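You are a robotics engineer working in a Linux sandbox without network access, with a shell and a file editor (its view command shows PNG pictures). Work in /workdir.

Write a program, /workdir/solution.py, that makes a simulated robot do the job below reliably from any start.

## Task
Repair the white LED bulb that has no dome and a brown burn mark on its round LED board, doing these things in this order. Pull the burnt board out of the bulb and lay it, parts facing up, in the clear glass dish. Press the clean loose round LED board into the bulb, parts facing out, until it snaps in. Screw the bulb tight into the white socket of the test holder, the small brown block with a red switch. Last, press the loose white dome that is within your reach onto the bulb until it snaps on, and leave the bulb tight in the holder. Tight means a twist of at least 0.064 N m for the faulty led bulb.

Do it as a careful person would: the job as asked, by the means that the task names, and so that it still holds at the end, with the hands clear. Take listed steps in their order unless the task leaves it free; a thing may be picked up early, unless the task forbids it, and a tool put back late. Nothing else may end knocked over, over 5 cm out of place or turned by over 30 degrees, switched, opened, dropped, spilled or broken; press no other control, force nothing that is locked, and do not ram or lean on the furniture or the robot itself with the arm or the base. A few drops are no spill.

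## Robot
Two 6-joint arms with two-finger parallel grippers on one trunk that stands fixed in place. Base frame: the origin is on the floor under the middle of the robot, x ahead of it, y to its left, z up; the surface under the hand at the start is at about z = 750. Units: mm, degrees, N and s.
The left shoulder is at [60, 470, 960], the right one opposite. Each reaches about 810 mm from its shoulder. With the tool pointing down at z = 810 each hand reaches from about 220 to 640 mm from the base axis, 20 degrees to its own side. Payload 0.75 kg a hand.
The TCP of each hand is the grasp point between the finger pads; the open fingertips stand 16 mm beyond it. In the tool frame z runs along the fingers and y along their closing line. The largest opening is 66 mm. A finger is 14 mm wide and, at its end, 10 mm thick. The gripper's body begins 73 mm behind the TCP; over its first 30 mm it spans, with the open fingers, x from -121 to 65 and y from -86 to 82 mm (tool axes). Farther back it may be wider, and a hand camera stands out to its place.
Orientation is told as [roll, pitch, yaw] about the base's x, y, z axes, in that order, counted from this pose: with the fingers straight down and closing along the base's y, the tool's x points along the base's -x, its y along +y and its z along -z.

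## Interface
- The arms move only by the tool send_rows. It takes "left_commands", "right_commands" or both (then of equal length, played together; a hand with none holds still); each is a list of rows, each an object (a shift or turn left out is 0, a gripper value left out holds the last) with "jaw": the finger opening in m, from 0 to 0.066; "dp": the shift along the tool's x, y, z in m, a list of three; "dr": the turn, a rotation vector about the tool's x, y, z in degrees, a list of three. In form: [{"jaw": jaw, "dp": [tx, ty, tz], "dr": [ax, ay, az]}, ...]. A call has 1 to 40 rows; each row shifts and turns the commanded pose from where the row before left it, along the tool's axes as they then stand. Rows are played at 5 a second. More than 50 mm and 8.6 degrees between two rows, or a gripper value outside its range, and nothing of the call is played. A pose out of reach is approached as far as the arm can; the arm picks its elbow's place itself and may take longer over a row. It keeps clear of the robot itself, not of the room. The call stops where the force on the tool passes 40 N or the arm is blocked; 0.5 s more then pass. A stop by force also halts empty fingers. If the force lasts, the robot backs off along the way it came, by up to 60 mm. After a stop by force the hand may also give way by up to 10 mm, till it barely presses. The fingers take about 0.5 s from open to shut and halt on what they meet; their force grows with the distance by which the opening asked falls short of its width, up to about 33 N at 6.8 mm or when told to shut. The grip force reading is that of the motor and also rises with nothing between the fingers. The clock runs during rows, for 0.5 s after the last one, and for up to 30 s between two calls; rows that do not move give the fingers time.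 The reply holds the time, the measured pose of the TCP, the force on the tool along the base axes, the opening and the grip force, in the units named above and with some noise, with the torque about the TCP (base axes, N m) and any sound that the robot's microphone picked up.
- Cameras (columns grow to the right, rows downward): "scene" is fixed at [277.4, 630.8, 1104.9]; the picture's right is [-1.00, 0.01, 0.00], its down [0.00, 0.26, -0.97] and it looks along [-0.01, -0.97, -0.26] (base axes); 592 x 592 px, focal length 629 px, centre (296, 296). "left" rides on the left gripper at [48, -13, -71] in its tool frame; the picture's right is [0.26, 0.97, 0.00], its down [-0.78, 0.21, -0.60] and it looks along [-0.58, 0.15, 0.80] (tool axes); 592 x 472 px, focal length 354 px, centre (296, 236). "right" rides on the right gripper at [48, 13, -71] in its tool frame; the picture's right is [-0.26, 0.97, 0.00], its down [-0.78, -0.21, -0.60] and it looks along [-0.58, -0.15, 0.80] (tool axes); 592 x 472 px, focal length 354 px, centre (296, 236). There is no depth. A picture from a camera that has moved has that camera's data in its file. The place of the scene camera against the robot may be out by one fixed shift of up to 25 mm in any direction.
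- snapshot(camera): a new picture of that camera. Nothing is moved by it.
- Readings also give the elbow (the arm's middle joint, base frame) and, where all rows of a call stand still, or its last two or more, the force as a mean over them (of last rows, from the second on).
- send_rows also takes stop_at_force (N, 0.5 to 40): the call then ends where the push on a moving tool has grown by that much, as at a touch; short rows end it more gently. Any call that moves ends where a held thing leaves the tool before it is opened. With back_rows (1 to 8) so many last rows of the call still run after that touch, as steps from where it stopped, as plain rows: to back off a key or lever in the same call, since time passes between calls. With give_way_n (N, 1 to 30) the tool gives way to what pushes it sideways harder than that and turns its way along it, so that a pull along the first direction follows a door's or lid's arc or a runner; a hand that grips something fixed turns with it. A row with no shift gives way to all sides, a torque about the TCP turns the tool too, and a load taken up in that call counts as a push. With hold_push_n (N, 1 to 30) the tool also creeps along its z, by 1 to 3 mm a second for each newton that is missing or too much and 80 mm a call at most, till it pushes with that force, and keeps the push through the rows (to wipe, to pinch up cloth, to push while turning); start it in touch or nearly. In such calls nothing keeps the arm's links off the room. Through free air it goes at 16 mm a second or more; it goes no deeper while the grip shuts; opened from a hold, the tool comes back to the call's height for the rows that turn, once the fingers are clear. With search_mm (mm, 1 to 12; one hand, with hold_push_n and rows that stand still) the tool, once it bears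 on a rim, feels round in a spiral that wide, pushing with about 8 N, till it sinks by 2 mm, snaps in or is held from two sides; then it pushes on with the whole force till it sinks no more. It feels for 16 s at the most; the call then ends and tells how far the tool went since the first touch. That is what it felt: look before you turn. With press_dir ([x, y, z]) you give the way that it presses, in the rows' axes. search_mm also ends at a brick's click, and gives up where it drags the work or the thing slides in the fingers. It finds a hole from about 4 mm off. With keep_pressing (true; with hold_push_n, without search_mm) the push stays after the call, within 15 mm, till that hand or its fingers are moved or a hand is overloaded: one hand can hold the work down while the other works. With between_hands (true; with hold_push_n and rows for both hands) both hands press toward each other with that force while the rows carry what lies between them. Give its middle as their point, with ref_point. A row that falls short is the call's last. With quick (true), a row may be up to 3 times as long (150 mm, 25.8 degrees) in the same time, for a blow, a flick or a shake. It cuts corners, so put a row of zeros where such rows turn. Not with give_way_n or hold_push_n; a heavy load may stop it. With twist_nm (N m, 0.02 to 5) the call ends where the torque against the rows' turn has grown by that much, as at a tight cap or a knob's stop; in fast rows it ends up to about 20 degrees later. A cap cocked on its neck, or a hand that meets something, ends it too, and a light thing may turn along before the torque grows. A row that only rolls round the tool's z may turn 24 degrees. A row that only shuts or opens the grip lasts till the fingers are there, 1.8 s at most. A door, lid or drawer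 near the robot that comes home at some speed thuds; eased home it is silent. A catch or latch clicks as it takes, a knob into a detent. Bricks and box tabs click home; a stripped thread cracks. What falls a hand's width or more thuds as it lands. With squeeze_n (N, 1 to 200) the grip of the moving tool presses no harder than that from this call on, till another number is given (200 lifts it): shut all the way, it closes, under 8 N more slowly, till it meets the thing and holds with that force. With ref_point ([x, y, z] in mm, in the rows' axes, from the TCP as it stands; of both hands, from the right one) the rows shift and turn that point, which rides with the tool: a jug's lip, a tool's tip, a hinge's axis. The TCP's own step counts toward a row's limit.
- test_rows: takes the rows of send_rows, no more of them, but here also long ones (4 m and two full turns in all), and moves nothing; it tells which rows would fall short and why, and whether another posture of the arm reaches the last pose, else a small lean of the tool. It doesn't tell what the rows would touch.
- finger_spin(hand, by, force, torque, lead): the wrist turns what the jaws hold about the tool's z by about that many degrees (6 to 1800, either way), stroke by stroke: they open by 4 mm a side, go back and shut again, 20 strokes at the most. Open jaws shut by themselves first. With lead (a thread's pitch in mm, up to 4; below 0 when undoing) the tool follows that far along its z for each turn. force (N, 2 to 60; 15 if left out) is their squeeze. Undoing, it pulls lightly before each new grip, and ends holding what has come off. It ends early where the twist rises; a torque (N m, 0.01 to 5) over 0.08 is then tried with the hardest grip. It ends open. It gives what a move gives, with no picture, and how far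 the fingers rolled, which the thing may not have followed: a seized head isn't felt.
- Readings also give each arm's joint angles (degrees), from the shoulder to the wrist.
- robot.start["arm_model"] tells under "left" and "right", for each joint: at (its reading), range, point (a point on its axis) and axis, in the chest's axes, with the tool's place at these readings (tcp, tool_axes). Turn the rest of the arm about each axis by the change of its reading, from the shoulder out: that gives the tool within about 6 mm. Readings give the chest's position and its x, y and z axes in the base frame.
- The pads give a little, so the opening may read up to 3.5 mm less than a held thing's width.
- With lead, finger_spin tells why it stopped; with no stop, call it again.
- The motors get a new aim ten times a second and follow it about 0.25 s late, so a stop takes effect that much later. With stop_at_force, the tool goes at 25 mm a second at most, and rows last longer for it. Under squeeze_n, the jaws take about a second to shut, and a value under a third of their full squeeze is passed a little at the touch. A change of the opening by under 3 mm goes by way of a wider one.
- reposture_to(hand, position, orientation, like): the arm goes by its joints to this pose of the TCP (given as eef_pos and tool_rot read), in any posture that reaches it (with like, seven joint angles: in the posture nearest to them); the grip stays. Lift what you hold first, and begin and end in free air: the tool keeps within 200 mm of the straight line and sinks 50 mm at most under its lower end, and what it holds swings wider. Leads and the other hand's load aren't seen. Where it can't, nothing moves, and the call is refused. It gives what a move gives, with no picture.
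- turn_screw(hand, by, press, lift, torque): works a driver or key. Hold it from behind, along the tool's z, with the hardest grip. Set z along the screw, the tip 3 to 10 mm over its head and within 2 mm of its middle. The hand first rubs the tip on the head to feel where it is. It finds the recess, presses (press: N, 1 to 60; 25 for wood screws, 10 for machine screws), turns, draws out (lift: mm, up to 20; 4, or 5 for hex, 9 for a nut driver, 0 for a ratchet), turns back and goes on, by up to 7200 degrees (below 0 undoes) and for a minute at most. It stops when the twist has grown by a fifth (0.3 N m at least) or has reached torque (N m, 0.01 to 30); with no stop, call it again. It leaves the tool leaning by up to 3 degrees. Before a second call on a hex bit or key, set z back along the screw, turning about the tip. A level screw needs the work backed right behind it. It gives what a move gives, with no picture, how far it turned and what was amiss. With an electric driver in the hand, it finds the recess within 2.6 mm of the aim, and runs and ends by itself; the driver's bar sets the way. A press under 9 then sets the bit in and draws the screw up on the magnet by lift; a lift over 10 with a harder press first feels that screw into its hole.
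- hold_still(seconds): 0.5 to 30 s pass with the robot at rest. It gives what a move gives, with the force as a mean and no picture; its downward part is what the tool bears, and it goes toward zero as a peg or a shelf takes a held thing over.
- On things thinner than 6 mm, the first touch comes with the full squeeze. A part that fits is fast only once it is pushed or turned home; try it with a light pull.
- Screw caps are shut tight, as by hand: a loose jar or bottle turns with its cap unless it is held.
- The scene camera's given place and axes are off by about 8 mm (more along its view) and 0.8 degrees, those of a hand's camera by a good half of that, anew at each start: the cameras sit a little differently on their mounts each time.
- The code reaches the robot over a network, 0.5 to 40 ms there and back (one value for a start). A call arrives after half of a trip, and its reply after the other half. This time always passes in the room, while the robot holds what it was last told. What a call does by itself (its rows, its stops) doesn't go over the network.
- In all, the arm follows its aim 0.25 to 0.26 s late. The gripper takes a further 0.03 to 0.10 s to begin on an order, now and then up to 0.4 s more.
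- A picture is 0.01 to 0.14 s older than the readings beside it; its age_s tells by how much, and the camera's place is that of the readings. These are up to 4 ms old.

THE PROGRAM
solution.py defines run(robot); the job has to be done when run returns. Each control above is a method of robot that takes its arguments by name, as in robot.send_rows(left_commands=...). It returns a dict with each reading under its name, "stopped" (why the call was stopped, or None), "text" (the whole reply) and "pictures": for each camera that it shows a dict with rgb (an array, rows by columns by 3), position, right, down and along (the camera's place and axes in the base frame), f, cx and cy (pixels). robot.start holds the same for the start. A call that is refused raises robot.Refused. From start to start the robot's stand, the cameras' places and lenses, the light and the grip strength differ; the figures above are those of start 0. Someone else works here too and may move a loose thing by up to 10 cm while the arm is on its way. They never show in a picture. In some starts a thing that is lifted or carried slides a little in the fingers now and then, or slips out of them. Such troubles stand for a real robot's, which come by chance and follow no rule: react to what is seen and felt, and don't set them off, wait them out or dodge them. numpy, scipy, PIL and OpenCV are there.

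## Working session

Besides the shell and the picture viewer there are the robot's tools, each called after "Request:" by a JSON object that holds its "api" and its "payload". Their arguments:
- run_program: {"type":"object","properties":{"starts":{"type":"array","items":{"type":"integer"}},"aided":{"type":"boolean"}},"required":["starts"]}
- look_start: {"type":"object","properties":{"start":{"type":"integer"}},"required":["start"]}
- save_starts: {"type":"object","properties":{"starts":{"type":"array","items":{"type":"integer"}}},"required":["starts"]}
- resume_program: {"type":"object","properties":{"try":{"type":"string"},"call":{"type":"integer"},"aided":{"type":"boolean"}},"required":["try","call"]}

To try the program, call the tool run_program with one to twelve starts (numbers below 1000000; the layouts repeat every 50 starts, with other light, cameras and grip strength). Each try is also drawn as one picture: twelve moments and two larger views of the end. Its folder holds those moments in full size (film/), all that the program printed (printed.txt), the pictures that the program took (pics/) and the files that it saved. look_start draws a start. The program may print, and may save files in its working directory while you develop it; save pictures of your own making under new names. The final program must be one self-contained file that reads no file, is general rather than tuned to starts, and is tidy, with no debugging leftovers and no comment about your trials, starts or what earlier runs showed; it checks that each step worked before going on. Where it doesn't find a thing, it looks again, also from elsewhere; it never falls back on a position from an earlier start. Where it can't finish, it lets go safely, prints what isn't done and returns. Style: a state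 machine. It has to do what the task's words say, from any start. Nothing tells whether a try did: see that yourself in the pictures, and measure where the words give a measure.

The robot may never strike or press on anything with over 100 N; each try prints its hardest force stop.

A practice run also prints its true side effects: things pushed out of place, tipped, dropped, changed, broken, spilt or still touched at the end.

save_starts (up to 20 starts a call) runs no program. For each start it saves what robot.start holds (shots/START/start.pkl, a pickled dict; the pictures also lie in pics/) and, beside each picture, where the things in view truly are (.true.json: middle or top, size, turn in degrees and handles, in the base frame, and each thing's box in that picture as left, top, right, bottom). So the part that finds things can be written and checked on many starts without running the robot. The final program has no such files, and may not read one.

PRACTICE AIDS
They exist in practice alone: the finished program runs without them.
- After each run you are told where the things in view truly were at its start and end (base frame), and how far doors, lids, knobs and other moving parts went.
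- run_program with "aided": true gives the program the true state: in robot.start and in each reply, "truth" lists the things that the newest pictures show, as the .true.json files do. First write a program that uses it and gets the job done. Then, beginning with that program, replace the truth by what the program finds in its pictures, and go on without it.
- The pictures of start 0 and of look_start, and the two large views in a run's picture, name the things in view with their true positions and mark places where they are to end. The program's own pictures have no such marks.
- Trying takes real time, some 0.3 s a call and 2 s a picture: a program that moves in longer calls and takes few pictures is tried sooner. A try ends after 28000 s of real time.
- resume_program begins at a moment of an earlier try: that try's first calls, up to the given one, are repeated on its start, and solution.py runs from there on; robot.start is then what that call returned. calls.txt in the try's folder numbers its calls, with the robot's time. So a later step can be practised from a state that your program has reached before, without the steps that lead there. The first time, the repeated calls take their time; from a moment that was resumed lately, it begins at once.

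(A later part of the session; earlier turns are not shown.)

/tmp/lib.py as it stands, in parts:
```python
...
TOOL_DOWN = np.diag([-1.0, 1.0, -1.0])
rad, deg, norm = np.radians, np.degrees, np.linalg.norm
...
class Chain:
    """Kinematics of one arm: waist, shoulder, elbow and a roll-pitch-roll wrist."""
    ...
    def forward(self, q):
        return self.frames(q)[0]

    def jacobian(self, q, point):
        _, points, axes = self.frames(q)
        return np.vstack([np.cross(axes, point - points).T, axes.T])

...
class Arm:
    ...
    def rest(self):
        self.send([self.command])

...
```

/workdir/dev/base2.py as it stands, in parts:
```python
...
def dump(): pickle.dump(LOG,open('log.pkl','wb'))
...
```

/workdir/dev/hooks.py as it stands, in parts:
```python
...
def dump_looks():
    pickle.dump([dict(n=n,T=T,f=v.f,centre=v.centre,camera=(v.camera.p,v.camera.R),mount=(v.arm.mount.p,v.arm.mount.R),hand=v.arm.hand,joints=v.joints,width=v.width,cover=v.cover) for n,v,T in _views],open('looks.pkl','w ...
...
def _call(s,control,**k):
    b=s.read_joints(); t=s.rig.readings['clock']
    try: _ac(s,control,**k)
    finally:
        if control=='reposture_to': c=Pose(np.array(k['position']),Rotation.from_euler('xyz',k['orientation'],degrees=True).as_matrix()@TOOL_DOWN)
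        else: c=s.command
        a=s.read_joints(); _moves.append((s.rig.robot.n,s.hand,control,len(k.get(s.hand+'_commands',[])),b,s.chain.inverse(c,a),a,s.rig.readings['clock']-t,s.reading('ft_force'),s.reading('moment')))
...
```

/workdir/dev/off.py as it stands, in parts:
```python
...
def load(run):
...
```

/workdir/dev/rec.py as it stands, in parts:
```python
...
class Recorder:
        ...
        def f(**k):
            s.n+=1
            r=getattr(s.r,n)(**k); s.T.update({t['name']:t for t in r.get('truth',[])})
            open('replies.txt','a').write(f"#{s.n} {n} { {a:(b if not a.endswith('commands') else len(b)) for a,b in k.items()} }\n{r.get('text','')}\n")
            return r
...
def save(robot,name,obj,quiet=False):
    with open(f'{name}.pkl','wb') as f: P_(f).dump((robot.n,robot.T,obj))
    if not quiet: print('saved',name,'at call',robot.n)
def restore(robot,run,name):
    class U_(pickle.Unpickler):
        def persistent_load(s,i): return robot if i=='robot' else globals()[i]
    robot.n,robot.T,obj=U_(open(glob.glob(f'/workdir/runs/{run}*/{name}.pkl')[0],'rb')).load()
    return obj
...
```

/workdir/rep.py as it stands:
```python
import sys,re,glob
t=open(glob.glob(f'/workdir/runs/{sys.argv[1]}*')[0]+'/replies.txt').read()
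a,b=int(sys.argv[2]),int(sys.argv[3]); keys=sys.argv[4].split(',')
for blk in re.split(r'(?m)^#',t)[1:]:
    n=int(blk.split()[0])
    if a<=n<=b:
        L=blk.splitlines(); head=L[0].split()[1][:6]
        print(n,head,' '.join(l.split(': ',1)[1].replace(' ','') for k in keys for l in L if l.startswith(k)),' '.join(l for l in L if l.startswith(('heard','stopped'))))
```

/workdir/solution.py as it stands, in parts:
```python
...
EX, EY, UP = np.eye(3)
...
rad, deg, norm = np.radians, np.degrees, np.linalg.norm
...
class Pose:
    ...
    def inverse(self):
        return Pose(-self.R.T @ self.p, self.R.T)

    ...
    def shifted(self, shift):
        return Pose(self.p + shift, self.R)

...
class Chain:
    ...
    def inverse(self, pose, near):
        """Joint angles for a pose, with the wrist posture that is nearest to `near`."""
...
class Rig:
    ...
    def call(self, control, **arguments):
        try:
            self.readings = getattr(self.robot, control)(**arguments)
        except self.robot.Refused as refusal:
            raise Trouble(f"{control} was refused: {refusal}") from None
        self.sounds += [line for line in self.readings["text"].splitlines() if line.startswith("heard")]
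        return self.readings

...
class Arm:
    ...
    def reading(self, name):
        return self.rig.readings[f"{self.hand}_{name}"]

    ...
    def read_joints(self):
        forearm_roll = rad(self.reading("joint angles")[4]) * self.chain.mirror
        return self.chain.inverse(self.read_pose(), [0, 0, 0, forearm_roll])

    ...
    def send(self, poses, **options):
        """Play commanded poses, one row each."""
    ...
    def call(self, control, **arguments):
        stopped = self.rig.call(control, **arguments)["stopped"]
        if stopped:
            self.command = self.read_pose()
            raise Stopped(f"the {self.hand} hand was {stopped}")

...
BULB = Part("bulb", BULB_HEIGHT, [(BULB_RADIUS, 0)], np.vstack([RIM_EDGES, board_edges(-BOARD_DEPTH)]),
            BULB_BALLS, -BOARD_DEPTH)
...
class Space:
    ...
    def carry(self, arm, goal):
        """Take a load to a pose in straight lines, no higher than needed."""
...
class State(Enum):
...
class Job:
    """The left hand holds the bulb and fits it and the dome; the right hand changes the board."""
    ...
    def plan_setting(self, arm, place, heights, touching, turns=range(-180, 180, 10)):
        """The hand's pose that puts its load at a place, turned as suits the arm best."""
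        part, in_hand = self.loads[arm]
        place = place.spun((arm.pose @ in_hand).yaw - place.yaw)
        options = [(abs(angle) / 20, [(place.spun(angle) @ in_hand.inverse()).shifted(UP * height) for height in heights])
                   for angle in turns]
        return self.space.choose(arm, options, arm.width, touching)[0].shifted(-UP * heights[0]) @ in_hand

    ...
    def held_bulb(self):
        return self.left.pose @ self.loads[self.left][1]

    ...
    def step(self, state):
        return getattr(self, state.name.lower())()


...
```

```bash
cd /workdir && for s in 0 1 2 3 4 5; do n=$(grep "== PRESS_BOARD" runs/029_start$s/printed.txt | awk '{print $4}'); python3 rep.py 029_start$s $n $((n+42)) right_eef,right_ft,left_eef | python3 -c "
import sys,re,numpy as np
L=[l for l in sys.stdin]; k=[i for i,l in enumerate(L) if 'snapsh' in l]; 
e=[i for i,l in enumerate(L) if 'heard' in l]; k=[i for i in k if not e or i<e[0]][-1]
P=lambda l:[np.array(eval(x)) for x in re.findall(r'\[[^\]]*\]',l)]
p0=P(L[k-1]); print('start $s')
for l in L[k+1:(e[0]+1 if e else None)]:
    p=P(l); print('  ',l.split()[0],(p[0]-p0[0]).round(1),p[1].round(),(p[2]-p0[2]).round(1),'SNAP' if 'heard' in l else '')
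"; done
```

```text
start 0
   168 [ 1.7  0.6 -3.7] [4. 4. 5.] [0. 0. 0.] 
   169 [ 1.9  0.7 -3.9] [2. 2. 3.] [0. 0. 0.] 
   170 [ 1.6  1.  -5.5] [-2. -4.  5.] [0. 0. 0.] 
   171 [ 1.5  1.  -5.6] [ 1. -2.  7.] [0. 0. 0.] 
   172 [ 1.5  1.1 -5.7] [ 0. -2.  9.] [ 0.   0.  -0.1] 
   173 [ 1.8  1.6 -6.2] [-0. -2. 10.] [0.1 0.  0.3] 
   174 [ 2.1  2.1 -6.3] [ 3.  1. 11.] [0.3 0.1 0.3] 
   175 [ 2.4  2.4 -6.6] [-0. -2. 12.] [0.4 0.3 0.2] 
   176 [ 2.6  2.8 -6.8] [ 2. -1. 12.] [0.6 0.4 0.2] 
   177 [ 2.8  3.1 -7.5] [ 3.  1. 13.] [ 0.7  0.6 -0.2] 
   178 [ 3.3  3.8 -7.9] [ 3.  1. 15.] [ 1.1  1.  -0.2] 
   179 [ 3.5  4.1 -8.2] [ 5.  6. 15.] [ 1.2  1.3 -0.2] 
   180 [-1.8 -1.3 19.8] [ -1.  -1. -10.] [1.1 1.  0. ] 
start 1
   180 [-0.4  1.4 -0.8] [-20. -22.   0.] [0. 0. 0.] 
   181 [-0.1  1.5 -1.5] [-17. -19.   1.] [0. 0. 0.] 
   182 [-0.1  1.6 -1.7] [-18. -18.   1.] [0. 0. 0.] 
   183 [ 1.5  3.3 -1.8] [-21. -23.   3.] [0.1 0.1 0. ] 
   184 [ 1.9  3.5 -2.3] [ 8. 11. -1.] [0.1 0.1 0. ] 
   185 [ 2.1  3.7 -3.2] [4. 3. 8.] [ 0.2  0.2 -0.1] 
   186 [ 2.2  3.9 -3.9] [3. 3. 9.] [ 0.3  0.3 -0.1] 
   187 [ 2.2  3.9 -4. ] [0. 1. 9.] [ 0.3  0.3 -0.1] 
   188 [ 2.2  3.7 -5.4] [13. 13. 12.] [ 0.4  0.4 -0.2] 
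   189 [ 2.4  4.2 -5.6] [13. 12. 13.] [ 0.7  0.3 -0.2] 
   190 [ 2.4  4.4 -6.2] [14. 13. 12.] [ 0.8  0.4 -0.2] 
   191 [ 2.5  4.7 -6.4] [16. 14. 14.] [ 0.9  0.5 -0.3] 
   192 [ 2.4  5.1 -6.4] [13. 11. 16.] [ 1.   0.6 -0.3] 
   193 [-0.3  0.3 19.3] [-2. -3. -8.] [ 0.9  0.4 -0.1] 
start 2
   146 [0.9 2.9 0.6] [2. 1. 5.] [0. 0. 0.] 
   147 [-0.4  0.8 -3.6] [0. 2. 3.] [0. 0. 0.] 
   148 [-0.7 -0.1 -4.8] [-6. -9.  4.] [0. 0. 0.] 
   149 [ 0.1  0.6 -6.2] [-4. -9.  4.] [0.  0.1 0. ] 
   150 [ 0.1  1.1 -6.8] [4. 2. 7.] [ 0.3  0.4 -0.1] 
   151 [ 0.2  0.5 -7.8] [-10. -15.   3.] [ 0.3  0.5 -0.1] SNAP
start 3
   157 [ 0.9 -0.5  0. ] [-2. -2.  3.] [0. 0. 0.] 
   158 [ 0.7 -1.  -2.8] [-9. -9.  3.] [0. 0. 0.] 
   159 [ 0.3 -0.9 -4.6] [-7. -8.  4.] [0. 0. 0.] 
   160 [ 0.4 -0.3 -5.2] [-4. -6.  3.] [0. 0. 0.] 
   161 [ 0.7 -0.3 -6.5] [-2. -4.  4.] [0. 0. 0.] 
   162 [ 0.5 -0.1 -8.5] [-13. -15.   3.] [ 0.   0.  -0.1] 
   163 [ 1.   0.4 -8.5] [-0. -1.  5.] [ 0.1  0.1 -0.1] 
   164 [ 1.3  0.3 -9. ] [-11. -13.   6.] [ 0.1  0.2 -0.1] 
   165 [ 2.1  1.1 -9. ] [-7. -9.  8.] [ 0.4  0.5 -0.3] 
   166 [ 2.3  1.4 -9.2] [-11. -14.   7.] [ 0.5  0.7 -0.4] 
   167 [ 2.3  1.7 -9.2] [-4. -7.  8.] [ 0.6  0.8 -0.5] 
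   168 [ 1.9  0.3 23. ] [10. 11. -5.] [ 0.6  0.9 -0.4] 
start 4
   150 [2.4 1.3 0.4] [3. 6. 4.] [0. 0. 0.] 
   151 [ 2.1  0.4 -2.4] [5. 6. 4.] [0. 0. 0.] 
   152 [ 1.2  0.8 -2.5] [-11. -15.   1.] [0. 0. 0.] 
   153 [ 1.1  0.9 -2.5] [-1. -2.  4.] [0. 0. 0.] 
   154 [ 1.5  1.3 -3.8] [4. 5. 6.] [0. 0. 0.] 
   155 [ 0.9  0.1 -6.2] [7. 7. 5.] [0.1 0.  0. ] 
   156 [ 0.9  0.4 -5.9] [-16. -20.   1.] [ 0.1  0.1 -0.1] 
   157 [ 0.8  1.1 -6.2] [-6. -7.  4.] [ 0.1  0.1 -0.1] 
   158 [ 1.5  2.4 -6.9] [9. 9. 9.] [ 0.7  0.7 -0.2] 
   159 [ 1.6  2.7 -6.7] [-14. -18.   4.] [ 0.7  0.6 -0.1] 
   160 [ 2.   3.5 -7.2] [ 8. 11. 10.] [ 1.   1.  -0.2] 
   161 [-0.1  0.  23.2] [ 0. -0. -9.] [ 0.8  0.8 -0.1] 
start 5
   140 [-1.1  1.3 -2.1] [-16. -18.   0.] [0. 0. 0.] 
   141 [-0.4  1.8 -3.2] [-14. -16.   1.] [0. 0. 0.] 
   142 [-0.3  1.9 -3.3] [-15. -17.   2.] [ 0.   0.  -0.1] 
   143 [-0.1  1.9 -3.7] [-10. -11.   5.] [ 0.   0.1 -0.1] 
   144 [ 0.8  2.4 -4.1] [4. 4. 8.] [ 0.2  0.2 -0.1] 
   145 [ 0.8  2.5 -5.2] [ 7.  6. 10.] [ 0.3  0.4 -0.2] 
   146 [ 1.   2.8 -5.4] [7. 7. 8.] [ 0.3  0.4 -0.3] 
   147 [ 1.   3.3 -5.3] [ 5.  4. 10.] [ 0.3  0.5 -0.3] 
   148 [ 1.1  3.5 -5.5] [ 3.  4. 12.] [ 0.4  0.5 -0.3] 
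   149 [ 1.2  3.7 -5.6] [ 1.  0. 12.] [ 0.4  0.6 -0.3] 
   150 [ 1.5  4.1 -6.1] [ 0.  0. 12.] [ 0.4  0.7 -0.4] 
   151 [ 1.7  4.6 -6.5] [ 3.  3. 12.] [ 0.5  0.9 -0.5] 
   152 [ 0.3  1.4 20.6] [-2. -2. -7.] [ 0.4  0.7 -0.3] 
```

```bash
cd /workdir && cat > t.py <<'EOF'
exec(open('dev/off.py').read())
import pickle
M={s:pickle.load(open(f'runs/029_start{s}/moves.pkl','rb')) for s in range(6)}
st=pickle.load(open('shots/0/start.pkl','rb')); C={h:Chain(st,h) for h in('left','right')}
def tau(m):
    n,h,c,rows,b,cmd,a,dt,F,Mo=m; J=C[h].jacobian(a,C[h].forward(a).p); J[:3]/=1000
    return -J.T@np.r_[F,Mo]
for m in M[3]:
    n,h,c,rows,b,cmd,a,dt,F,Mo=m
    if h=='right' and n>141 and n<163: print(n,rows,round(dt,1),'went',deg(a-b).round(2)[:5],'err',deg(cmd-a).round(2)[:5],'tau',tau(m)[:5])
for s in range(6):
  for h in ('left','right'):
    X=[(deg(m[5]-m[6]),tau(m)) for m in M[s] if m[1]==h and m[2]=='send_rows']; E=np.array([x[0] for x in X]); T=np.array([x[1] for x in X])
    out=''
    for j in range(5):
        A=np.c_[E[:,j],np.ones(len(E))]; w=np.linalg.lstsq(A,T[:,j],rcond=None)[0]; out+=' | k %.1f c %.1f r %.2f'%(w[0],w[1],np.corrcoef(E[:,j],T[:,j])[0,1])
    print(s,h,out)
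EOF
python3 t.py; python3 rep.py 029_start3 142 156 right_joint,right_eef
```

```text
142 11 2.9 went [  5.86  10.2  -33.28  -8.63  17.02] err [ 0.04 -0.18 -1.83 -0.04  0.68] tau [-2.28 -2.67 -6.02  0.43 -4.49]
143 3 1.2 went [ 0.23  2.35  0.    0.1  -1.56] err [-0.04 -0.38 -0.93  0.22 -0.06] tau [-1.07 -1.52 -5.54  0.71 -4.86]
144 1 0.7 went [-0.03 -0.01 -0.65 -0.03  0.38] err [-0.26 -2.32 -0.28  0.18 -0.08] tau [-1.64 -4.02 -4.45  0.39 -2.26]
145 1 0.7 went [-0.04  0.07  1.    0.04 -0.67] err [-0.14 -2.12 -0.4  -0.01  0.12] tau [ 1.62  2.3   5.86 -0.57  4.35]
146 1 0.8 went [ 0.05 -0.02 -0.61 -0.57  0.46] err [-0.05 -2.6  -0.82  0.36  0.32] tau [ 0.34 -3.73 -2.3   0.52 -0.31]
147 1 0.7 went [-0.01 -0.06 -0.38  0.64  0.44] err [-0.22 -2.63 -0.34  0.27 -0.16] tau [-1.01 -3.94 -2.78  0.46 -0.7 ]
148 1 1.0 went [-0.09 -0.01  0.41 -0.11 -0.55] err [-0.1  -2.08  0.01 -0.1  -0.15] tau [ 1.56  0.03  2.05 -0.03  1.99]
149 1 0.7 went [-0.03 -0.09  0.17 -0.11  0.16] err [ 0.15 -1.89 -0.85 -0.07  0.13] tau [-1.01 -4.13 -4.71  0.6  -2.38]
150 1 0.8 went [ 0.14  0.1  -0.24 -0.1  -0.26] err [ 0.11 -0.52 -0.83  0.04  0.15] tau [-0.72 -0.12 -1.81  0.03 -1.61]
151 1 0.7 went [ 0.01 -0.02  0.35  0.2   0.21] err [-0.18 -2.18 -0.71  0.16  0.32] tau [ 1.84  0.98  5.31 -0.28  4.52]
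152 1 0.8 went [-0.11  0.01  0.04  0.06  0.05] err [-0.12 -1.71 -1.41 -0.3   0.23] tau [ 0.01 -1.57  0.06  0.01  0.55]
153 1 0.7 went [ 0.15 -0.04 -0.04 -0.44 -0.06] err [ 0.06 -1.87 -1.74 -0.06  0.09] tau [ 0.15 -3.68 -3.1   0.59 -1.4 ]
154 1 0.7 went [-0.09 -0.03 -0.08  0.39 -0.29] err [-0.2  -0.95 -1.99  0.02  0.64] tau [-1.22 -1.23 -1.49  0.1  -1.13]
155 1 0.8 went [-0.02 -0.04 -0.67  0.04  0.33] err [-0.19 -0.91 -1.32 -0.02  0.31] tau [-2.15 -2.74 -5.18  0.33 -3.61]
157 1 0.8 went [ 0.05  0.   -0.15 -0.57  0.03] err [-0.01 -0.01 -0.83  0.13  0.43] tau [-0.25  1.78  0.52 -0.29 -0.2 ]
158 1 0.8 went [-0.03  0.24  0.06  0.07 -0.03] err [-0.12 -0.14 -0.8   0.42  0.  ] tau [-1.59  0.55 -2.06 -0.06 -2.31]
159 1 0.7 went [-0.    0.23 -0.08  0.13  0.06] err [-0.02 -0.26 -0.63  0.33 -0.23] tau [-0.97  1.02 -1.64  0.04 -2.35]
160 1 0.7 went [ 0.03  0.07  0.02  0.08 -0.22] err [-0.04 -0.22 -0.57  0.3  -0.19] tau [-0.29  0.85 -1.11  0.16 -1.74]
161 1 0.8 went [-0.02  0.14 -0.02  0.04 -0.1 ] err [-0.1  -0.25 -0.47  0.3  -0.27] tau [ 0.    1.31 -0.23  0.07 -1.07]
162 1 0.7 went [ 0.01  0.22 -0.03  0.09 -0.08] err [-0.04 -0.36 -0.35  0.25 -0.36] tau [-1.49 -0.58 -4.12  0.4  -4.03]
0 left  | k 2.4 c -0.2 r 0.16 | k 1.2 c 0.8 r 0.68 | k 7.6 c 2.2 r 0.76 | k 0.9 c 0.1 r 0.45 | k 0.4 c -0.7 r 0.05
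0 right  | k 0.5 c -0.0 r 0.09 | k 1.8 c 1.6 r 0.69 | k 5.7 c 1.1 r 0.83 | k 0.1 c 0.0 r 0.04 | k -0.2 c -0.3 r -0.03
1 left  | k 2.5 c 0.0 r 0.52 | k 1.8 c 0.9 r 0.70 | k 7.4 c 2.1 r 0.80 | k 0.1 c -0.1 r 0.11 | k 0.5 c -0.9 r 0.08
1 right  | k -0.8 c 0.1 r -0.08 | k 1.2 c 1.5 r 0.38 | k 6.3 c 1.5 r 0.80 | k 0.3 c -0.0 r 0.14 | k -3.4 c -0.4 r -0.37
2 left  | k 2.1 c 0.1 r 0.26 | k 1.0 c 0.9 r 0.54 | k 6.0 c 1.8 r 0.72 | k 0.5 c -0.0 r 0.31 | k -0.4 c -0.2 r -0.05
2 right  | k 2.5 c 0.0 r 0.45 | k 1.6 c 1.4 r 0.76 | k 6.5 c 1.8 r 0.82 | k -0.2 c 0.1 r -0.16 | k -1.4 c -0.3 r -0.21
3 left  | k 1.5 c -0.1 r 0.24 | k 1.2 c 0.3 r 0.58 | k 6.2 c 1.0 r 0.86 | k 0.8 c 0.1 r 0.50 | k -2.1 c -1.2 r -0.27
3 right  | k 0.6 c -0.3 r 0.07 | k 1.0 c 0.8 r 0.51 | k 3.6 c 0.7 r 0.57 | k 0.3 c 0.1 r 0.15 | k 1.0 c -0.7 r 0.12
4 left  | k 3.4 c 0.3 r 0.22 | k 0.4 c 0.3 r 0.30 | k 7.7 c 1.9 r 0.82 | k 1.2 c 0.1 r 0.57 | k 1.5 c -0.3 r 0.15
4 right  | k 0.1 c 0.0 r 0.02 | k 1.6 c 1.6 r 0.70 | k 6.9 c 2.1 r 0.75 | k 0.0 c 0.1 r 0.01 | k 0.8 c -0.2 r 0.11
5 left  | k 2.1 c -0.0 r 0.31 | k 1.0 c 0.6 r 0.48 | k 7.8 c 2.7 r 0.79 | k 0.4 c -0.1 r 0.36 | k -0.9 c -0.8 r -0.11
5 right  | k 2.4 c -0.2 r 0.37 | k 2.2 c 2.3 r 0.76 | k 7.8 c 1.3 r 0.86 | k 0.7 c -0.1 r 0.34 | k -1.4 c -0.7 r -0.19
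142 send_r [47.3,48.6,0.0,53.1,28.9,63.6,-66.4] [412.4,39.5,881.6] 
143 send_r [47.5,51.0,0.0,53.0,29.0,62.2,-66.9] [412.1,41.4,857.6] 
144 send_r [47.5,51.0,0.0,52.3,28.9,62.6,-66.8] [413.2,42.5,861.4] 
145 send_r [47.5,51.0,0.0,53.3,28.9,61.8,-66.9] [412.4,40.4,855.1] 
146 send_r [47.5,51.0,0.0,52.8,28.4,62.3,-66.4] [413.4,40.6,857.8] 
147 send_r [47.5,50.9,0.0,52.4,29.1,62.7,-67.0] [412.3,42.3,861.4] 
148 send_r [47.4,51.0,0.0,52.8,28.9,62.1,-67.0] [413.7,41.3,859.2] 
149 send_r [47.4,50.9,0.0,52.8,28.7,62.4,-66.7] [413.3,40.2,858.9] 
150 send_r [47.6,50.9,0.0,52.8,28.7,62.0,-66.7] [413.5,42.0,859.3] 
151 send_r [47.5,51.0,0.0,53.0,28.9,62.3,-66.9] [411.5,41.0,857.6] 
152 send_r [47.4,50.9,0.0,53.2,29.0,62.3,-67.0] [412.1,40.2,857.3] 
153 send_r [47.6,50.9,0.0,53.1,28.5,62.3,-66.2] [411.9,40.5,857.4] 
154 send_r [47.5,50.9,0.0,53.0,28.9,62.0,-66.9] [413.1,41.6,858.9] 
155 send_r [47.5,50.9,0.0,52.2,28.9,62.3,-66.9] [414.2,43.1,863.2] 
156 snapsh  
```

```bash
cd /workdir && cat > mk.sh <<'EOF'
#!/bin/bash
echo "$1 $2" > /workdir/dev/resume.txt
cat /workdir/src/[a-f]_*.py /workdir/dev/rec.py /workdir/dev/hooks.py /workdir/dev/main.py $3 > /workdir/solution.py
python3 -m pyflakes /workdir/solution.py 2>/dev/null || python3 -m py_compile /workdir/solution.py
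[ -n "$1" ] && grep -h "== $2 " /workdir/runs/$1*/log.txt /workdir/runs/$1*/printed.txt 2>/dev/null
true
EOF
cat > dev/main.py <<'EOF'
import traceback
experiment=None
def run(robot):
    robot=Recorder(robot)
    res=open('/workdir/dev/resume.txt').read().split()
    if res:
        job,state=restore(robot,res[0],res[1]); state=State[state]; job.rig.readings=robot.start
    else: job,state=Job(robot),State.CALIBRATE
    try:
      if experiment: return experiment(job,robot)
      while state is not State.DONE:
        print(f"== {state.name} call {robot.n} t={job.rig.readings['clock']}")
        sv=job.survey
        if state.name not in('FIND_PARTS',): job.survey=[]
        save(robot,f'{state.name}',(job,state.name),quiet=True); job.survey=sv
        try: state=job.step(state)
        except Trouble as e:
            say('TROUBLE',state.name,e,'call',robot.n); print(''.join(traceback.format_tb(e.__traceback__)[-3:])); break
    finally:
        say('sounds',[s[7:] for s in job.rig.sounds]); dump_looks(); pickle.dump(_moves,open('moves.pkl','wb'))
EOF
cat >> dev/rec.py <<'EOF'
import builtins
def print(*a):
    with open('log.txt','a') as f: builtins.print(*a,file=f)
def say(*a): print(*a); builtins.print(*a)
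EOF
cat > dev/x1.py <<'EOF'
def experiment(job,robot):
    a=job.right
    seat = job.plan_setting(a, job.held_bulb() @ Pose(BULB.face * UP), (0, 30), (BULB,))
    job.space.carry(a, (seat @ job.loads[a][1].inverse()).shifted(UP * 50))
    q=a.chain.inverse(a.command,a.read_joints()); q0=a.read_joints()
    def show(tag): print(tag,'cmd',' '.join('%6.2f'%x for x in deg(q-q0)),' got',' '.join('%6.2f'%x for x in deg(a.read_joints()-q0)),a.reading('ft_force'))
    def hold(n):
        for i in range(n): job.rig.call('hold_still',seconds=0.5); show('hold')
    show('start'); hold(3)
    for j,st,n in ((2,0.3,5),(1,0.6,5),(4,0.15,4),(0,0.1,4)):
        for s in (1,-1,-1,1):
            for k in range(n):
                q[j]+=rad(st*s); a.send([a.chain.forward(q)]); show('j%d  '%j)
            hold(2)
EOF
./mk.sh 029_start3 PRESS_BOARD dev/x1.py
```

```text
== PRESS_BOARD call 141 t=140.6
```

Request:
{"api": "resume_program", "payload": {"try": "029_start3", "call": 141}}

```text
start 3: the program ran to its end; ended at 235 s after 108 calls; force stops 0; side effects: bulb is still touched; new board is still touched; picture: runs/030_start3/film.png
truly, at the start (base frame, mm): faulty led bulb middle [420.0, 50.0, 786.0], turned -90.0 degrees; faulty led board middle [420.0, 50.0, 827.0], turned -90.0 degrees; glass dish middle [420.0, -150.0, 763.0], turned -90.0 degrees; bulb test holder middle [597.0, 220.0, 775.0], turned -90.0 degrees; new led board middle [400.0, -50.0, 757.0], turned -90.0 degrees; black crocodile clip middle [573.0, -39.0, 754.0], turned 176.0 degrees; green hook clip middle [589.0, 5.0, 753.0], turned 99.0 degrees; yellow hook clip middle [601.0, 7.0, 753.0], turned 96.0 degrees; red hook clip middle [615.0, -4.0, 753.0], turned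 103.0 degrees; red lead plug middle [637.0, -5.0, 754.0], turned 104.0 degrees; usb lead socket middle [627.0, 24.0, 754.0], turned 95.0 degrees; green hook clip lead middle [671.0, -150.0, 752.0]; bulb diffuser middle [410.0, 170.0, 768.0], turned -90.0 degrees; yellow hook clip lead middle [675.0, -147.0, 752.0]; red hook clip lead middle [684.0, -149.0, 752.0]; black tester clip middle [646.0, -290.0, 755.0], turned -56.0 degrees
truly, at the end (base frame, mm): faulty led bulb middle [422.0, 46.0, 787.0], turned -90.0 degrees; faulty led board middle [421.0, -148.0, 761.0], turned -91.0 degrees; glass dish middle [420.0, -150.0, 763.0], turned -90.0 degrees; bulb test holder middle [597.0, 220.0, 775.0], turned -90.0 degrees; new led board middle [420.0, 49.0, 879.0], turned -89.0 degrees; bulb diffuser middle [410.0, 170.0, 768.0], turned -90.0 degrees; black crocodile clip middle [573.0, -39.0, 754.0], turned 176.0 degrees; green hook clip middle [589.0, 5.0, 753.0], turned 99.0 degrees; yellow hook clip middle [601.0, 7.0, 753.0], turned 96.0 degrees; red hook clip middle [615.0, -4.0, 753.0], turned 103.0 degrees; usb lead socket middle [627.0, 24.0, 754.0], turned 95.0 degrees; bulb test switch middle [596.0, 186.0, 778.0], turned to -12.0 degrees (shut -12.0, open 12.0); red lead plug middle [637.0, -5.0, 754.0], turned 104.0 degrees; hot air hose middle [736.0, 9.0, 765.0]; hot air wand middle [674.0, 260.0, 780.0], turned 90.0 degrees; green hook clip lead middle [671.0, -150.0, 752.0]
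truly, parts that move: bulb test switch turns from -12 (shut) to 12 (open) degrees: -12 at the start, -12 to -12 on the way, -12 at the end; tweezer leaf turns from 0 (shut) to 4 (open) degrees: -0 at the start, -0 to -0 on the way, -0 at the end
sounds ['pop']
```

```bash
cd /workdir && cut -c1-100 runs/030*/log.txt | sed 's/  */ /g' | awk '{ if ($2=="cmd") print $1,$3,$4,$5,$7,"|",$10,$11,$12,$13,$14; }' | head -112
```

```text
start -0.01 -0.32 -1.00 0.18 | 0.00 0.00 0.00 0.00 0.00
hold -0.01 -0.32 -1.00 0.18 | -0.01 0.12 -0.28 -0.00 0.19
hold -0.01 -0.32 -1.00 0.18 | 0.02 0.05 -0.17 -0.05 0.06
hold -0.01 -0.32 -1.00 0.18 | -0.02 0.03 -0.09 0.06 -0.02
j2 -0.01 -0.32 -0.70 0.18 | -0.02 0.14 -0.30 0.09 0.15
j2 -0.01 -0.32 -0.40 0.18 | -0.00 0.16 -0.08 0.11 0.11
j2 -0.01 -0.32 -0.10 0.18 | 0.02 0.19 0.25 0.08 0.05
j2 -0.01 -0.32 0.20 0.18 | 0.01 0.13 0.73 0.12 -0.19
j2 -0.01 -0.32 0.50 0.18 | 0.03 0.22 0.87 0.08 -0.09
hold -0.01 -0.32 0.50 0.18 | 0.03 0.19 0.98 0.10 -0.16
hold -0.01 -0.32 0.50 0.18 | 0.06 0.20 0.96 0.02 -0.09
j2 -0.01 -0.32 0.20 0.18 | 0.02 0.17 0.88 0.03 0.09
j2 -0.01 -0.32 -0.10 0.18 | 0.02 0.17 0.65 0.01 0.11
j2 -0.01 -0.32 -0.40 0.18 | 0.03 0.27 0.20 -0.04 0.23
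j2 -0.01 -0.32 -0.70 0.18 | 0.04 0.15 0.03 -0.05 0.13
j2 -0.01 -0.32 -1.00 0.18 | 0.04 0.21 -0.12 -0.04 0.26
hold -0.01 -0.32 -1.00 0.18 | 0.04 0.25 -0.21 -0.05 0.30
hold -0.01 -0.32 -1.00 0.18 | 0.05 0.27 -0.26 -0.06 0.33
j2 -0.01 -0.32 -1.30 0.18 | 0.04 0.24 -0.37 0.13 0.19
j2 -0.01 -0.32 -1.60 0.18 | 0.04 0.24 -0.80 0.25 0.26
j2 -0.01 -0.32 -1.90 0.18 | 0.06 0.23 -0.97 0.16 0.32
j2 -0.01 -0.32 -2.20 0.18 | 0.03 0.24 -1.06 0.09 0.06
j2 -0.01 -0.32 -2.50 0.18 | 0.04 0.21 -1.19 0.03 -0.08
hold -0.01 -0.32 -2.50 0.18 | 0.04 0.23 -1.26 0.02 -0.04
hold -0.01 -0.32 -2.50 0.18 | 0.01 0.27 -1.34 0.15 0.02
j2 -0.01 -0.32 -2.20 0.18 | 0.01 0.31 -1.43 0.14 0.07
j2 -0.01 -0.32 -1.90 0.18 | 0.03 0.22 -1.25 0.02 0.20
j2 -0.01 -0.32 -1.60 0.18 | 0.03 0.26 -1.33 0.02 0.23
j2 -0.01 -0.32 -1.30 0.18 | 0.05 0.31 -1.41 -0.09 0.29
j2 -0.01 -0.32 -1.00 0.18 | 0.07 0.39 -1.24 -0.01 0.37
hold -0.01 -0.32 -1.00 0.18 | 0.05 0.33 -0.95 0.07 0.22
hold -0.01 -0.32 -1.00 0.18 | 0.05 0.43 -1.11 0.00 0.40
j1 -0.01 0.28 -1.00 0.18 | 0.03 0.93 -0.96 0.20 0.42
j1 -0.01 0.88 -1.00 0.18 | 0.06 1.96 -1.27 0.06 0.61
j1 -0.01 1.48 -1.00 0.18 | 0.07 2.31 -1.43 -0.02 0.66
j1 -0.01 2.08 -1.00 0.18 | 0.07 2.70 -1.14 0.02 0.32
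j1 -0.01 2.68 -1.00 0.18 | 0.07 3.25 -1.12 0.06 0.13
hold -0.01 2.68 -1.00 0.18 | 0.05 3.34 -1.07 0.19 0.19
hold -0.01 2.68 -1.00 0.18 | 0.09 3.31 -0.99 0.08 0.13
j1 -0.01 2.08 -1.00 0.18 | 0.05 3.28 -0.91 0.04 0.23
j1 -0.01 1.48 -1.00 0.18 | 0.05 3.39 -1.45 0.01 0.70
j1 -0.01 0.88 -1.00 0.18 | 0.07 3.28 -1.08 0.01 0.38
j1 -0.01 0.28 -1.00 0.18 | 0.04 3.27 -1.46 0.03 0.91
j1 -0.01 -0.32 -1.00 0.18 | 0.04 3.02 -1.50 0.00 0.76
hold -0.01 -0.32 -1.00 0.18 | 0.05 2.94 -1.41 -0.05 0.67
hold -0.01 -0.32 -1.00 0.18 | 0.03 2.91 -1.46 -0.06 0.75
j1 -0.01 -0.92 -1.00 0.18 | 0.05 2.19 -1.34 -0.14 0.69
j1 -0.01 -1.52 -1.00 0.18 | 0.01 2.08 -1.34 -0.11 0.90
j1 -0.01 -2.12 -1.00 0.18 | 0.02 1.06 -1.22 -0.11 0.66
j1 -0.01 -2.72 -1.00 0.18 | 0.02 0.21 -0.87 -0.08 0.22
j1 -0.01 -3.32 -1.00 0.18 | -0.02 -0.27 -0.83 -0.00 0.22
hold -0.01 -3.32 -1.00 0.18 | -0.02 -0.28 -0.87 -0.01 0.27
hold -0.01 -3.32 -1.00 0.18 | -0.01 -0.42 -0.64 -0.05 0.10
j1 -0.01 -2.72 -1.00 0.18 | -0.02 -0.36 -0.69 -0.02 0.14
j1 -0.01 -2.12 -1.00 0.18 | 0.02 -0.50 -0.19 -0.03 -0.10
j1 -0.01 -1.52 -1.00 0.18 | 0.03 -0.49 -0.26 0.20 -0.05
j1 -0.01 -0.92 -1.00 0.18 | 0.02 -0.12 -0.88 0.08 0.48
j1 -0.01 -0.32 -1.00 0.18 | 0.04 0.16 -0.94 -0.04 0.23
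hold -0.01 -0.32 -1.00 0.18 | 0.03 0.15 -0.83 -0.01 0.15
hold -0.01 -0.32 -1.00 0.18 | -0.00 0.25 -0.96 0.04 0.28
j4 -0.01 -0.32 -1.00 0.33 | 0.02 0.29 -0.66 -0.05 0.14
j4 -0.01 -0.32 -1.00 0.48 | 0.01 0.28 -0.60 -0.11 0.19
j4 -0.01 -0.32 -1.00 0.63 | 0.01 0.28 -0.59 -0.11 0.17
j4 -0.01 -0.32 -1.00 0.78 | 0.04 0.35 -0.63 -0.11 0.59
hold -0.01 -0.32 -1.00 0.78 | 0.05 0.34 -0.57 -0.11 0.54
hold -0.01 -0.32 -1.00 0.78 | 0.04 0.41 -0.67 -0.06 0.66
j4 -0.01 -0.32 -1.00 0.63 | 0.07 0.41 -0.75 -0.16 0.81
j4 -0.01 -0.32 -1.00 0.48 | 0.07 0.48 -1.03 -0.15 0.86
j4 -0.01 -0.32 -1.00 0.33 | 0.06 0.57 -1.21 -0.14 0.99
j4 -0.01 -0.32 -1.00 0.18 | 0.06 0.57 -1.19 -0.14 0.98
hold -0.01 -0.32 -1.00 0.18 | 0.06 0.55 -1.12 -0.15 0.88
hold -0.01 -0.32 -1.00 0.18 | 0.06 0.55 -1.11 -0.15 0.87
j4 -0.01 -0.32 -1.00 0.03 | 0.05 0.65 -0.92 -0.11 0.36
j4 -0.01 -0.32 -1.00 -0.12 | 0.07 0.56 -0.84 -0.19 0.21
j4 -0.01 -0.32 -1.00 -0.27 | 0.07 0.60 -0.92 -0.20 0.24
j4 -0.01 -0.32 -1.00 -0.42 | 0.04 0.52 -0.77 0.19 -0.02
hold -0.01 -0.32 -1.00 -0.42 | 0.05 0.54 -0.79 0.14 -0.12
hold -0.01 -0.32 -1.00 -0.42 | 0.04 0.57 -0.80 0.14 -0.13
j4 -0.01 -0.32 -1.00 -0.27 | 0.03 0.67 -0.82 0.21 -0.11
j4 -0.01 -0.32 -1.00 -0.12 | 0.03 0.66 -0.74 0.22 -0.16
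j4 -0.01 -0.32 -1.00 0.03 | 0.01 0.73 -0.41 0.20 -0.24
j4 -0.01 -0.32 -1.00 0.18 | 0.01 0.72 -0.42 0.20 -0.23
hold -0.01 -0.32 -1.00 0.18 | 0.01 0.72 -0.43 0.20 -0.21
hold -0.01 -0.32 -1.00 0.18 | 0.03 0.67 -0.36 0.15 -0.33
j0 0.09 -0.32 -1.00 0.18 | 0.03 0.67 -0.37 0.15 -0.32
j0 0.19 -0.32 -1.00 0.18 | 0.08 0.74 -0.50 0.18 -0.21
j0 0.29 -0.32 -1.00 0.18 | 0.22 0.71 -0.40 0.18 -0.29
j0 0.39 -0.32 -1.00 0.18 | 0.29 0.70 -0.36 0.17 -0.34
hold 0.39 -0.32 -1.00 0.18 | 0.28 0.60 -0.15 0.19 -0.43
hold 0.39 -0.32 -1.00 0.18 | 0.31 0.71 -0.72 0.07 0.14
j0 0.29 -0.32 -1.00 0.18 | 0.30 0.61 -0.58 0.13 -0.02
j0 0.19 -0.32 -1.00 0.18 | 0.32 0.60 -0.81 0.05 0.13
j0 0.09 -0.32 -1.00 0.18 | 0.31 0.62 -0.86 0.05 0.16
j0 -0.01 -0.32 -1.00 0.18 | 0.16 0.72 -1.19 0.04 0.43
hold -0.01 -0.32 -1.00 0.18 | 0.15 0.74 -1.23 0.04 0.45
hold -0.01 -0.32 -1.00 0.18 | 0.15 0.76 -1.27 0.04 0.47
j0 -0.11 -0.32 -1.00 0.18 | 0.11 0.74 -1.19 0.15 0.40
j0 -0.21 -0.32 -1.00 0.18 | -0.08 0.80 -1.29 0.19 0.51
j0 -0.31 -0.32 -1.00 0.18 | -0.18 0.77 -1.18 0.18 0.41
j0 -0.41 -0.32 -1.00 0.18 | -0.30 0.75 -1.15 0.19 0.40
hold -0.41 -0.32 -1.00 0.18 | -0.33 0.82 -1.25 0.24 0.53
hold -0.41 -0.32 -1.00 0.18 | -0.34 0.83 -1.22 0.25 0.50
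j0 -0.31 -0.32 -1.00 0.18 | -0.34 0.83 -1.21 0.25 0.49
j0 -0.21 -0.32 -1.00 0.18 | -0.34 0.85 -0.87 0.32 0.40
j0 -0.11 -0.32 -1.00 0.18 | -0.20 0.87 -0.70 0.23 0.20
j0 -0.01 -0.32 -1.00 0.18 | -0.07 0.80 -0.60 0.22 0.16
hold -0.01 -0.32 -1.00 0.18 | -0.05 0.81 -0.58 0.23 0.13
hold -0.01 -0.32 -1.00 0.18 | -0.04 0.80 -0.53 0.23 0.10
```

```bash
cd /workdir && sed 's/  */ /g' runs/030*/log.txt | awk '{ if ($2=="cmd") printf "%s %s %s%s%s ; ", $1,$12,$16,$17,$18; }' | fold -w 220; echo; grep -A24 "^#225 " runs/030*/replies.txt
```

```text
start 0.00 [-20.0,-20.2,-2.0] ; hold -0.28 [-17.8,-19.3,-2.7] ; hold -0.17 [-16.4,-17.0,-1.9] ; hold -0.09 [-15.3,-16.7,-1.9] ; j2 -0.30 [1.2,-0.3,3.2] ; j2 -0.08 [6.4,5.4,5.4] ; j2 0.25 [7.2,4.8,5.1] ; j2 0.73 [5.5,5.1,
4.6] ; j2 0.87 [-3.9,-3.2,1.9] ; hold 0.98 [0.1,0.2,2.6] ; hold 0.96 [-1.0,-0.2,2.0] ; j2 0.88 [-19.5,-19.7,-3.1] ; j2 0.65 [-18.9,-20.0,-2.4] ; j2 0.20 [-16.0,-19.3,-2.1] ; j2 0.03 [-18.9,-19.9,-2.8] ; j2 -0.12 [-12.3,-
15.0,-1.2] ; hold -0.21 [-11.1,-14.0,-2.0] ; hold -0.26 [-10.9,-12.6,-0.9] ; j2 -0.37 [5.8,5.8,2.9] ; j2 -0.80 [-10.6,-11.3,-0.8] ; j2 -0.97 [-18.8,-19.4,-3.6] ; j2 -1.06 [-1.4,-1.5,1.0] ; j2 -1.19 [-17.0,-17.6,-3.8] ; h
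old -1.26 [-15.7,-16.1,-4.6] ; hold -1.34 [-14.7,-14.1,-3.2] ; j2 -1.43 [-9.6,-9.0,0.0] ; j2 -1.25 [-17.2,-18.6,-3.2] ; j2 -1.33 [-1.7,-2.0,2.6] ; j2 -1.41 [-5.9,-7.1,2.4] ; j2 -1.24 [4.5,5.8,4.7] ; hold -0.95 [-1.1,0.1,
3.8] ; hold -1.11 [-0.9,-0.9,3.3] ; j1 -0.96 [-8.0,-8.3,0.9] ; j1 -1.27 [-18.4,-20.2,-2.1] ; j1 -1.43 [-3.8,-5.0,3.4] ; j1 -1.14 [-10.3,-10.4,1.2] ; j1 -1.12 [0.2,0.7,5.0] ; hold -1.07 [-3.6,-4.1,2.1] ; hold -0.99 [-4.4,
-4.8,2.1] ; j1 -0.91 [5.3,4.0,2.7] ; j1 -1.45 [7.1,5.8,0.8] ; j1 -1.08 [16.8,18.3,-0.4] ; j1 -1.46 [-5.7,-4.4,-6.6] ; j1 -1.50 [15.8,17.9,-3.8] ; hold -1.41 [14.1,17.9,-3.5] ; hold -1.46 [9.3,10.8,-4.6] ; j1 -1.34 [21.9,
23.8,-1.2] ; j1 -1.34 [-0.2,-0.6,-8.6] ; j1 -1.22 [10.2,11.3,-4.9] ; j1 -0.87 [22.3,23.3,0.8] ; j1 -0.83 [14.1,16.0,-3.7] ; hold -0.87 [14.0,15.0,-3.5] ; hold -0.64 [12.8,15.1,-2.8] ; j1 -0.69 [18.2,20.4,0.5] ; j1 -0.19 
[-4.5,-4.3,-3.0] ; j1 -0.26 [3.1,4.1,1.9] ; j1 -0.88 [-19.0,-20.7,-3.9] ; j1 -0.94 [1.5,0.6,4.7] ; hold -0.83 [-1.9,-2.8,3.8] ; hold -0.96 [-3.9,-3.7,4.0] ; j4 -0.66 [6.6,5.9,4.8] ; j4 -0.60 [-11.7,-12.6,-1.7] ; j4 -0.59
 [-4.3,-5.2,1.2] ; j4 -0.63 [-12.7,-13.7,-1.4] ; hold -0.57 [-2.5,-3.1,1.9] ; hold -0.67 [-2.2,-3.0,1.5] ; j4 -0.75 [-19.7,-19.8,-3.3] ; j4 -1.03 [-20.4,-20.0,-1.8] ; j4 -1.21 [-5.5,-6.3,1.2] ; j4 -1.19 [-4.6,-6.9,2.1] ;
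 hold -1.12 [-5.6,-5.8,1.2] ; hold -1.11 [-5.0,-6.1,1.2] ; j4 -0.92 [0.9,0.2,1.8] ; j4 -0.84 [-17.5,-18.2,-3.2] ; j4 -0.92 [-12.4,-13.3,-1.9] ; j4 -0.77 [-2.5,-2.2,3.2] ; hold -0.79 [1.2,2.5,3.6] ; hold -0.80 [2.0,1.8,3.
7] ; j4 -0.82 [7.3,9.1,4.2] ; j4 -0.74 [6.6,7.0,3.9] ; j4 -0.41 [1.7,2.7,1.8] ; j4 -0.42 [-9.7,-10.9,-2.1] ; hold -0.43 [-9.0,-10.5,-1.1] ; hold -0.36 [-8.1,-8.4,-1.1] ; j0 -0.37 [-8.5,-9.3,-1.2] ; j0 -0.50 [8.4,7.8,2.8]
 ; j0 -0.40 [-0.9,-4.0,1.0] ; j0 -0.36 [6.9,5.5,3.2] ; hold -0.15 [5.8,4.7,2.4] ; hold -0.72 [-17.0,-18.3,-3.9] ; j0 -0.58 [-17.2,-19.8,-3.7] ; j0 -0.81 [-19.2,-19.9,-4.0] ; j0 -0.86 [-12.1,-13.6,-2.6] ; j0 -1.19 [-13.9,
-13.9,-1.5] ; hold -1.23 [-11.5,-12.7,-1.3] ; hold -1.27 [-10.4,-11.2,-1.2] ; j0 -1.19 [-16.2,-15.8,-2.1] ; j0 -1.29 [1.9,3.6,3.2] ; j0 -1.18 [3.2,2.6,4.2] ; j0 -1.15 [-3.6,-3.5,1.1] ; hold -1.25 [-3.4,-2.8,1.0] ; hold -
1.22 [-3.9,-2.9,1.3] ; j0 -1.21 [-2.0,-3.2,1.1] ; j0 -0.87 [10.2,10.1,3.5] ; j0 -0.70 [0.0,-1.4,1.1] ; j0 -0.60 [4.3,3.7,2.9] ; hold -0.58 [3.8,3.6,2.9] ; hold -0.53 [3.5,3.7,1.8] ; 
#225 hold_still {'seconds': 0.5}
clock: 214.6
left_eef_pos: [430.1, 59.4, 779.5]
left_tool_rot: [6.8, -63.2, -71.4]
left_ft_force: [0.6, 0.5, 3.7]
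left_mean force: [0.24, 0.14, 3.97]
left_moment: [-0.05, 0.0, -0.04]
left_width: 37.4
left_grip_force: 20.6
left_joint angles: [40.7, 43.4, 0.0, 109.9, -33.3, -39.6, 12.6]
left_elbow: [247.6, 306.3, 1138.4]
right_eef_pos: [412.6, 42.6, 904.7]
right_tool_rot: [0.5, -31.0, 103.8]
right_ft_force: [-8.1, -8.4, -1.1]
right_mean force: [-8.59, -8.97, -1.86]
right_moment: [0.25, -0.19, -0.14]
right_width: 7.4
right_grip_force: 21.1
right_joint angles: [47.5, 48.1, 0.0, 49.5, 28.1, 67.1, -64.1]
right_elbow: [240.2, -278.6, 1117.5]
chest position: [0.1, 0.1, 960.0]
chest axes: [[1.0, 0.0, 0.0001], [0.0, 1.0, 0.0], [-0.0001, 0.0, 1.0]]
#226 send_rows {'right_commands': 1}
clock: 215.4
left_eef_pos: [430.1, 59.4, 779.5]
```

```bash
cd /workdir && cat > dev/x1.py <<'EOF'
def repo(a,q):
    pose=a.chain.forward(q); angles = Rotation.from_matrix(pose.R @ TOOL_DOWN).as_euler("xyz", degrees=True)
    like = np.insert(deg(q) * np.where([1, 0, 0, 1, 0, 1], a.chain.mirror, 1), 2, 0.0)
    a.call("reposture_to", hand=a.hand, position=pose.p.tolist(), orientation=angles.tolist(), like=like.tolist()); a.command=pose
def experiment(job,robot):
    a=job.right
    seat = job.plan_setting(a, job.held_bulb() @ Pose(BULB.face * UP), (0, 30), (BULB,))
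    g=(seat @ job.loads[a][1].inverse()).shifted(UP * 50)
    for goal in (g,g.shifted([-80,-110,0])):
        job.space.carry(a, goal)
        q=a.chain.inverse(a.command,a.read_joints()); q0=a.read_joints(); print('q',deg(q0))
        def series(tag,f,n=12):
            out=[]; t=job.rig.readings['clock']
            for i in range(n): f(i); out.append('%.2f/%.0f'%(deg(a.read_joints()-q0)[2],a.reading('ft_force')[0]))
            print(tag,' '.join(out),'dt %.2f'%((job.rig.readings['clock']-t)/n))
        series('hold',lambda i: job.rig.call('hold_still',seconds=0.5))
        series('zero',lambda i: a.rest())
        series('repo',lambda i: repo(a,q))
        series('hold',lambda i: job.rig.call('hold_still',seconds=0.5))
        series('repo waist',lambda i: repo(a,q+rad([0.1*(i+1),0,0,0,0,0])))
        series('rows waist',lambda i: a.send([a.chain.forward(q+rad([0.1*(11-i),0,0,0,0,0]))]))
        series('repo elbow',lambda i: repo(a,q+rad([0,0,0.15*(i+1),0,0,0])))
        series('repo elbow back',lambda i: repo(a,q+rad([0,0,0.15*(11-i),0,0,0])))
EOF
./mk.sh 029_start3 PRESS_BOARD dev/x1.py
```

```text
== PRESS_BOARD call 141 t=140.6
```

Request:
{"api": "resume_program", "payload": {"try": "029_start3", "call": 141}}

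```text
start 3: the program ran to its end; ended at 304 s after 194 calls; force stops 0; side effects: bulb is still touched; new board is still touched; picture: runs/031_start3/film.png
truly, at the start (base frame, mm): faulty led bulb middle [420.0, 50.0, 786.0], turned -90.0 degrees; faulty led board middle [420.0, 50.0, 827.0], turned -90.0 degrees; glass dish middle [420.0, -150.0, 763.0], turned -90.0 degrees; bulb test holder middle [597.0, 220.0, 775.0], turned -90.0 degrees; new led board middle [400.0, -50.0, 757.0], turned -90.0 degrees; black crocodile clip middle [573.0, -39.0, 754.0], turned 176.0 degrees; green hook clip middle [589.0, 5.0, 753.0], turned 99.0 degrees; yellow hook clip middle [601.0, 7.0, 753.0], turned 96.0 degrees; red hook clip middle [615.0, -4.0, 753.0], turned 103.0 degrees; red lead plug middle [637.0, -5.0, 754.0], turned 104.0 degrees; usb lead socket middle [627.0, 24.0, 754.0], turned 95.0 degrees; green hook clip lead middle [671.0, -150.0, 752.0]; bulb diffuser middle [410.0, 170.0, 768.0], turned -90.0 degrees; yellow hook clip lead middle [675.0, -147.0, 752.0]; red hook clip lead middle [684.0, -149.0, 752.0]; black tester clip middle [646.0, -290.0, 755.0], turned -56.0 degrees
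truly, at the end (base frame, mm): faulty led bulb middle [422.0, 46.0, 787.0], turned -90.0 degrees; faulty led board middle [421.0, -148.0, 761.0], turned -91.0 degrees; glass dish middle [420.0, -150.0, 763.0], turned -90.0 degrees; bulb test holder middle [597.0, 220.0, 775.0], turned -90.0 degrees; new led board middle [340.0, -67.0, 867.0], turned -88.0 degrees; bulb diffuser middle [410.0, 170.0, 768.0], turned -90.0 degrees; black crocodile clip middle [573.0, -39.0, 754.0], turned 176.0 degrees; green hook clip middle [589.0, 5.0, 753.0], turned 99.0 degrees; yellow hook clip middle [601.0, 7.0, 753.0], turned 96.0 degrees; red hook clip middle [615.0, -4.0, 753.0], turned 103.0 degrees; usb lead socket middle [627.0, 24.0, 754.0], turned 95.0 degrees; bulb test switch middle [596.0, 186.0, 778.0], turned to -12.0 degrees (shut -12.0, open 12.0); red lead plug middle [637.0, -5.0, 754.0], turned 104.0 degrees; hot air hose middle [736.0, 9.0, 765.0]; green hook clip lead middle [671.0, -150.0, 752.0]; yellow hook clip lead middle [675.0, -147.0, 752.0]
truly, parts that move: bulb test switch turns from -12 (shut) to 12 (open) degrees: -12 at the start, -12 to -12 on the way, -12 at the end
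sounds ['pop']
```

```bash
cd /workdir && cat runs/031*/log.txt
```

```text
  choose right [413.7  32.3 838.7] side -73 lean 26>-75 gap 10 term 2 pose 0 q [ 48.  63.  42.  24.  62. -67.]
q [ 47.5  58.8  38.6  27.9  67.3 -63.9]
hold -0.06/-18 -0.07/-17 -0.13/-15 -0.22/-14 -0.22/-13 -0.18/-11 -0.18/-10 -0.21/-11 -0.25/-10 -0.40/-10 -0.39/-8 -0.39/-8 dt 1.03
zero -0.38/-7 -0.25/-7 -0.16/-7 -0.15/-7 -0.14/-6 -0.14/-6 -0.13/-6 -0.23/-5 -0.38/-6 -0.38/-6 -0.47/-5 -0.45/-6 dt 0.74
repo -0.45/-15 -0.45/-14 -0.49/-13 -0.42/-12 -0.47/-12 -0.46/-11 -0.46/-10 -0.54/-9 -0.54/-10 -0.54/-9 -0.52/-8 -0.52/-8 dt 0.75
hold -0.55/-7 -0.54/-7 -0.53/-7 -0.53/-6 -0.43/-6 -0.53/-6 -0.52/-5 -0.67/-5 -0.66/-4 -0.65/-4 -0.58/-6 -0.57/-5 dt 1.03
repo waist -0.47/2 -0.59/10 -0.20/11 -0.22/-13 -0.33/-9 -0.31/-7 -0.29/-4 -0.37/-3 -0.39/1 -0.41/-17 -0.57/-9 -0.57/-8 dt 0.74
rows waist -0.62/-6 -0.69/4 -0.67/-8 -0.63/-8 -0.78/-6 -0.69/-9 -0.79/-20 -0.90/-11 -0.55/6 -0.68/-6 -0.81/-12 -0.74/-12 dt 0.75
repo elbow -0.38/9 -0.39/8 -0.15/-4 -0.15/9 0.24/8 0.17/7 0.95/8 0.72/6 0.68/-5 0.91/5 0.87/8 1.67/-5 dt 0.74
repo elbow back 1.63/-5 1.50/-9 0.91/-17 0.26/-17 0.74/11 0.61/-16 0.37/5 0.38/5 0.15/-16 -0.49/-17 -0.58/-18 -0.49/4 dt 0.74
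q [ 45.8  33.4  86.8  34.1  48.8 -76.5]
hold 0.07/8 0.13/7 0.18/6 0.24/5 0.29/6 0.29/4 0.30/4 0.32/4 0.34/4 0.36/3 0.36/3 0.38/3 dt 1.03
zero 0.38/2 0.38/3 0.38/3 0.38/3 0.38/2 0.36/2 0.35/3 0.37/2 0.37/2 0.37/2 0.36/1 0.36/2 dt 0.75
repo 0.35/-3 0.30/-3 0.33/-3 0.33/-2 0.38/-2 0.36/-2 0.40/-0 0.38/0 0.37/1 0.37/0 0.35/1 0.35/1 dt 0.74
hold 0.37/-0 0.35/0 0.35/1 0.34/0 0.34/1 0.32/1 0.32/1 0.33/1 0.33/-0 0.31/0 0.31/0 0.31/0 dt 1.03
repo waist 0.23/-0 0.23/5 0.27/-4 0.24/-3 0.22/-3 0.28/-2 0.23/2 0.25/3 0.26/-0 0.21/0 0.24/1 0.29/3 dt 0.74
rows waist 0.31/-0 0.31/2 0.29/-2 0.23/-4 0.19/-3 0.17/-1 0.21/2 0.19/-2 0.16/-3 0.27/3 0.22/1 0.34/-0 dt 0.75
repo elbow 0.28/7 0.28/-3 0.31/1 0.52/6 0.55/4 0.56/4 0.79/2 0.96/5 1.30/5 1.33/6 1.46/6 1.63/6 dt 0.74
repo elbow back 1.77/3 1.77/-2 1.75/-8 1.74/-8 1.43/-7 1.46/-5 1.32/-4 1.15/-7 0.86/-8 0.72/-8 0.52/-6 0.38/-6 dt 0.75
sounds ['pop']
```

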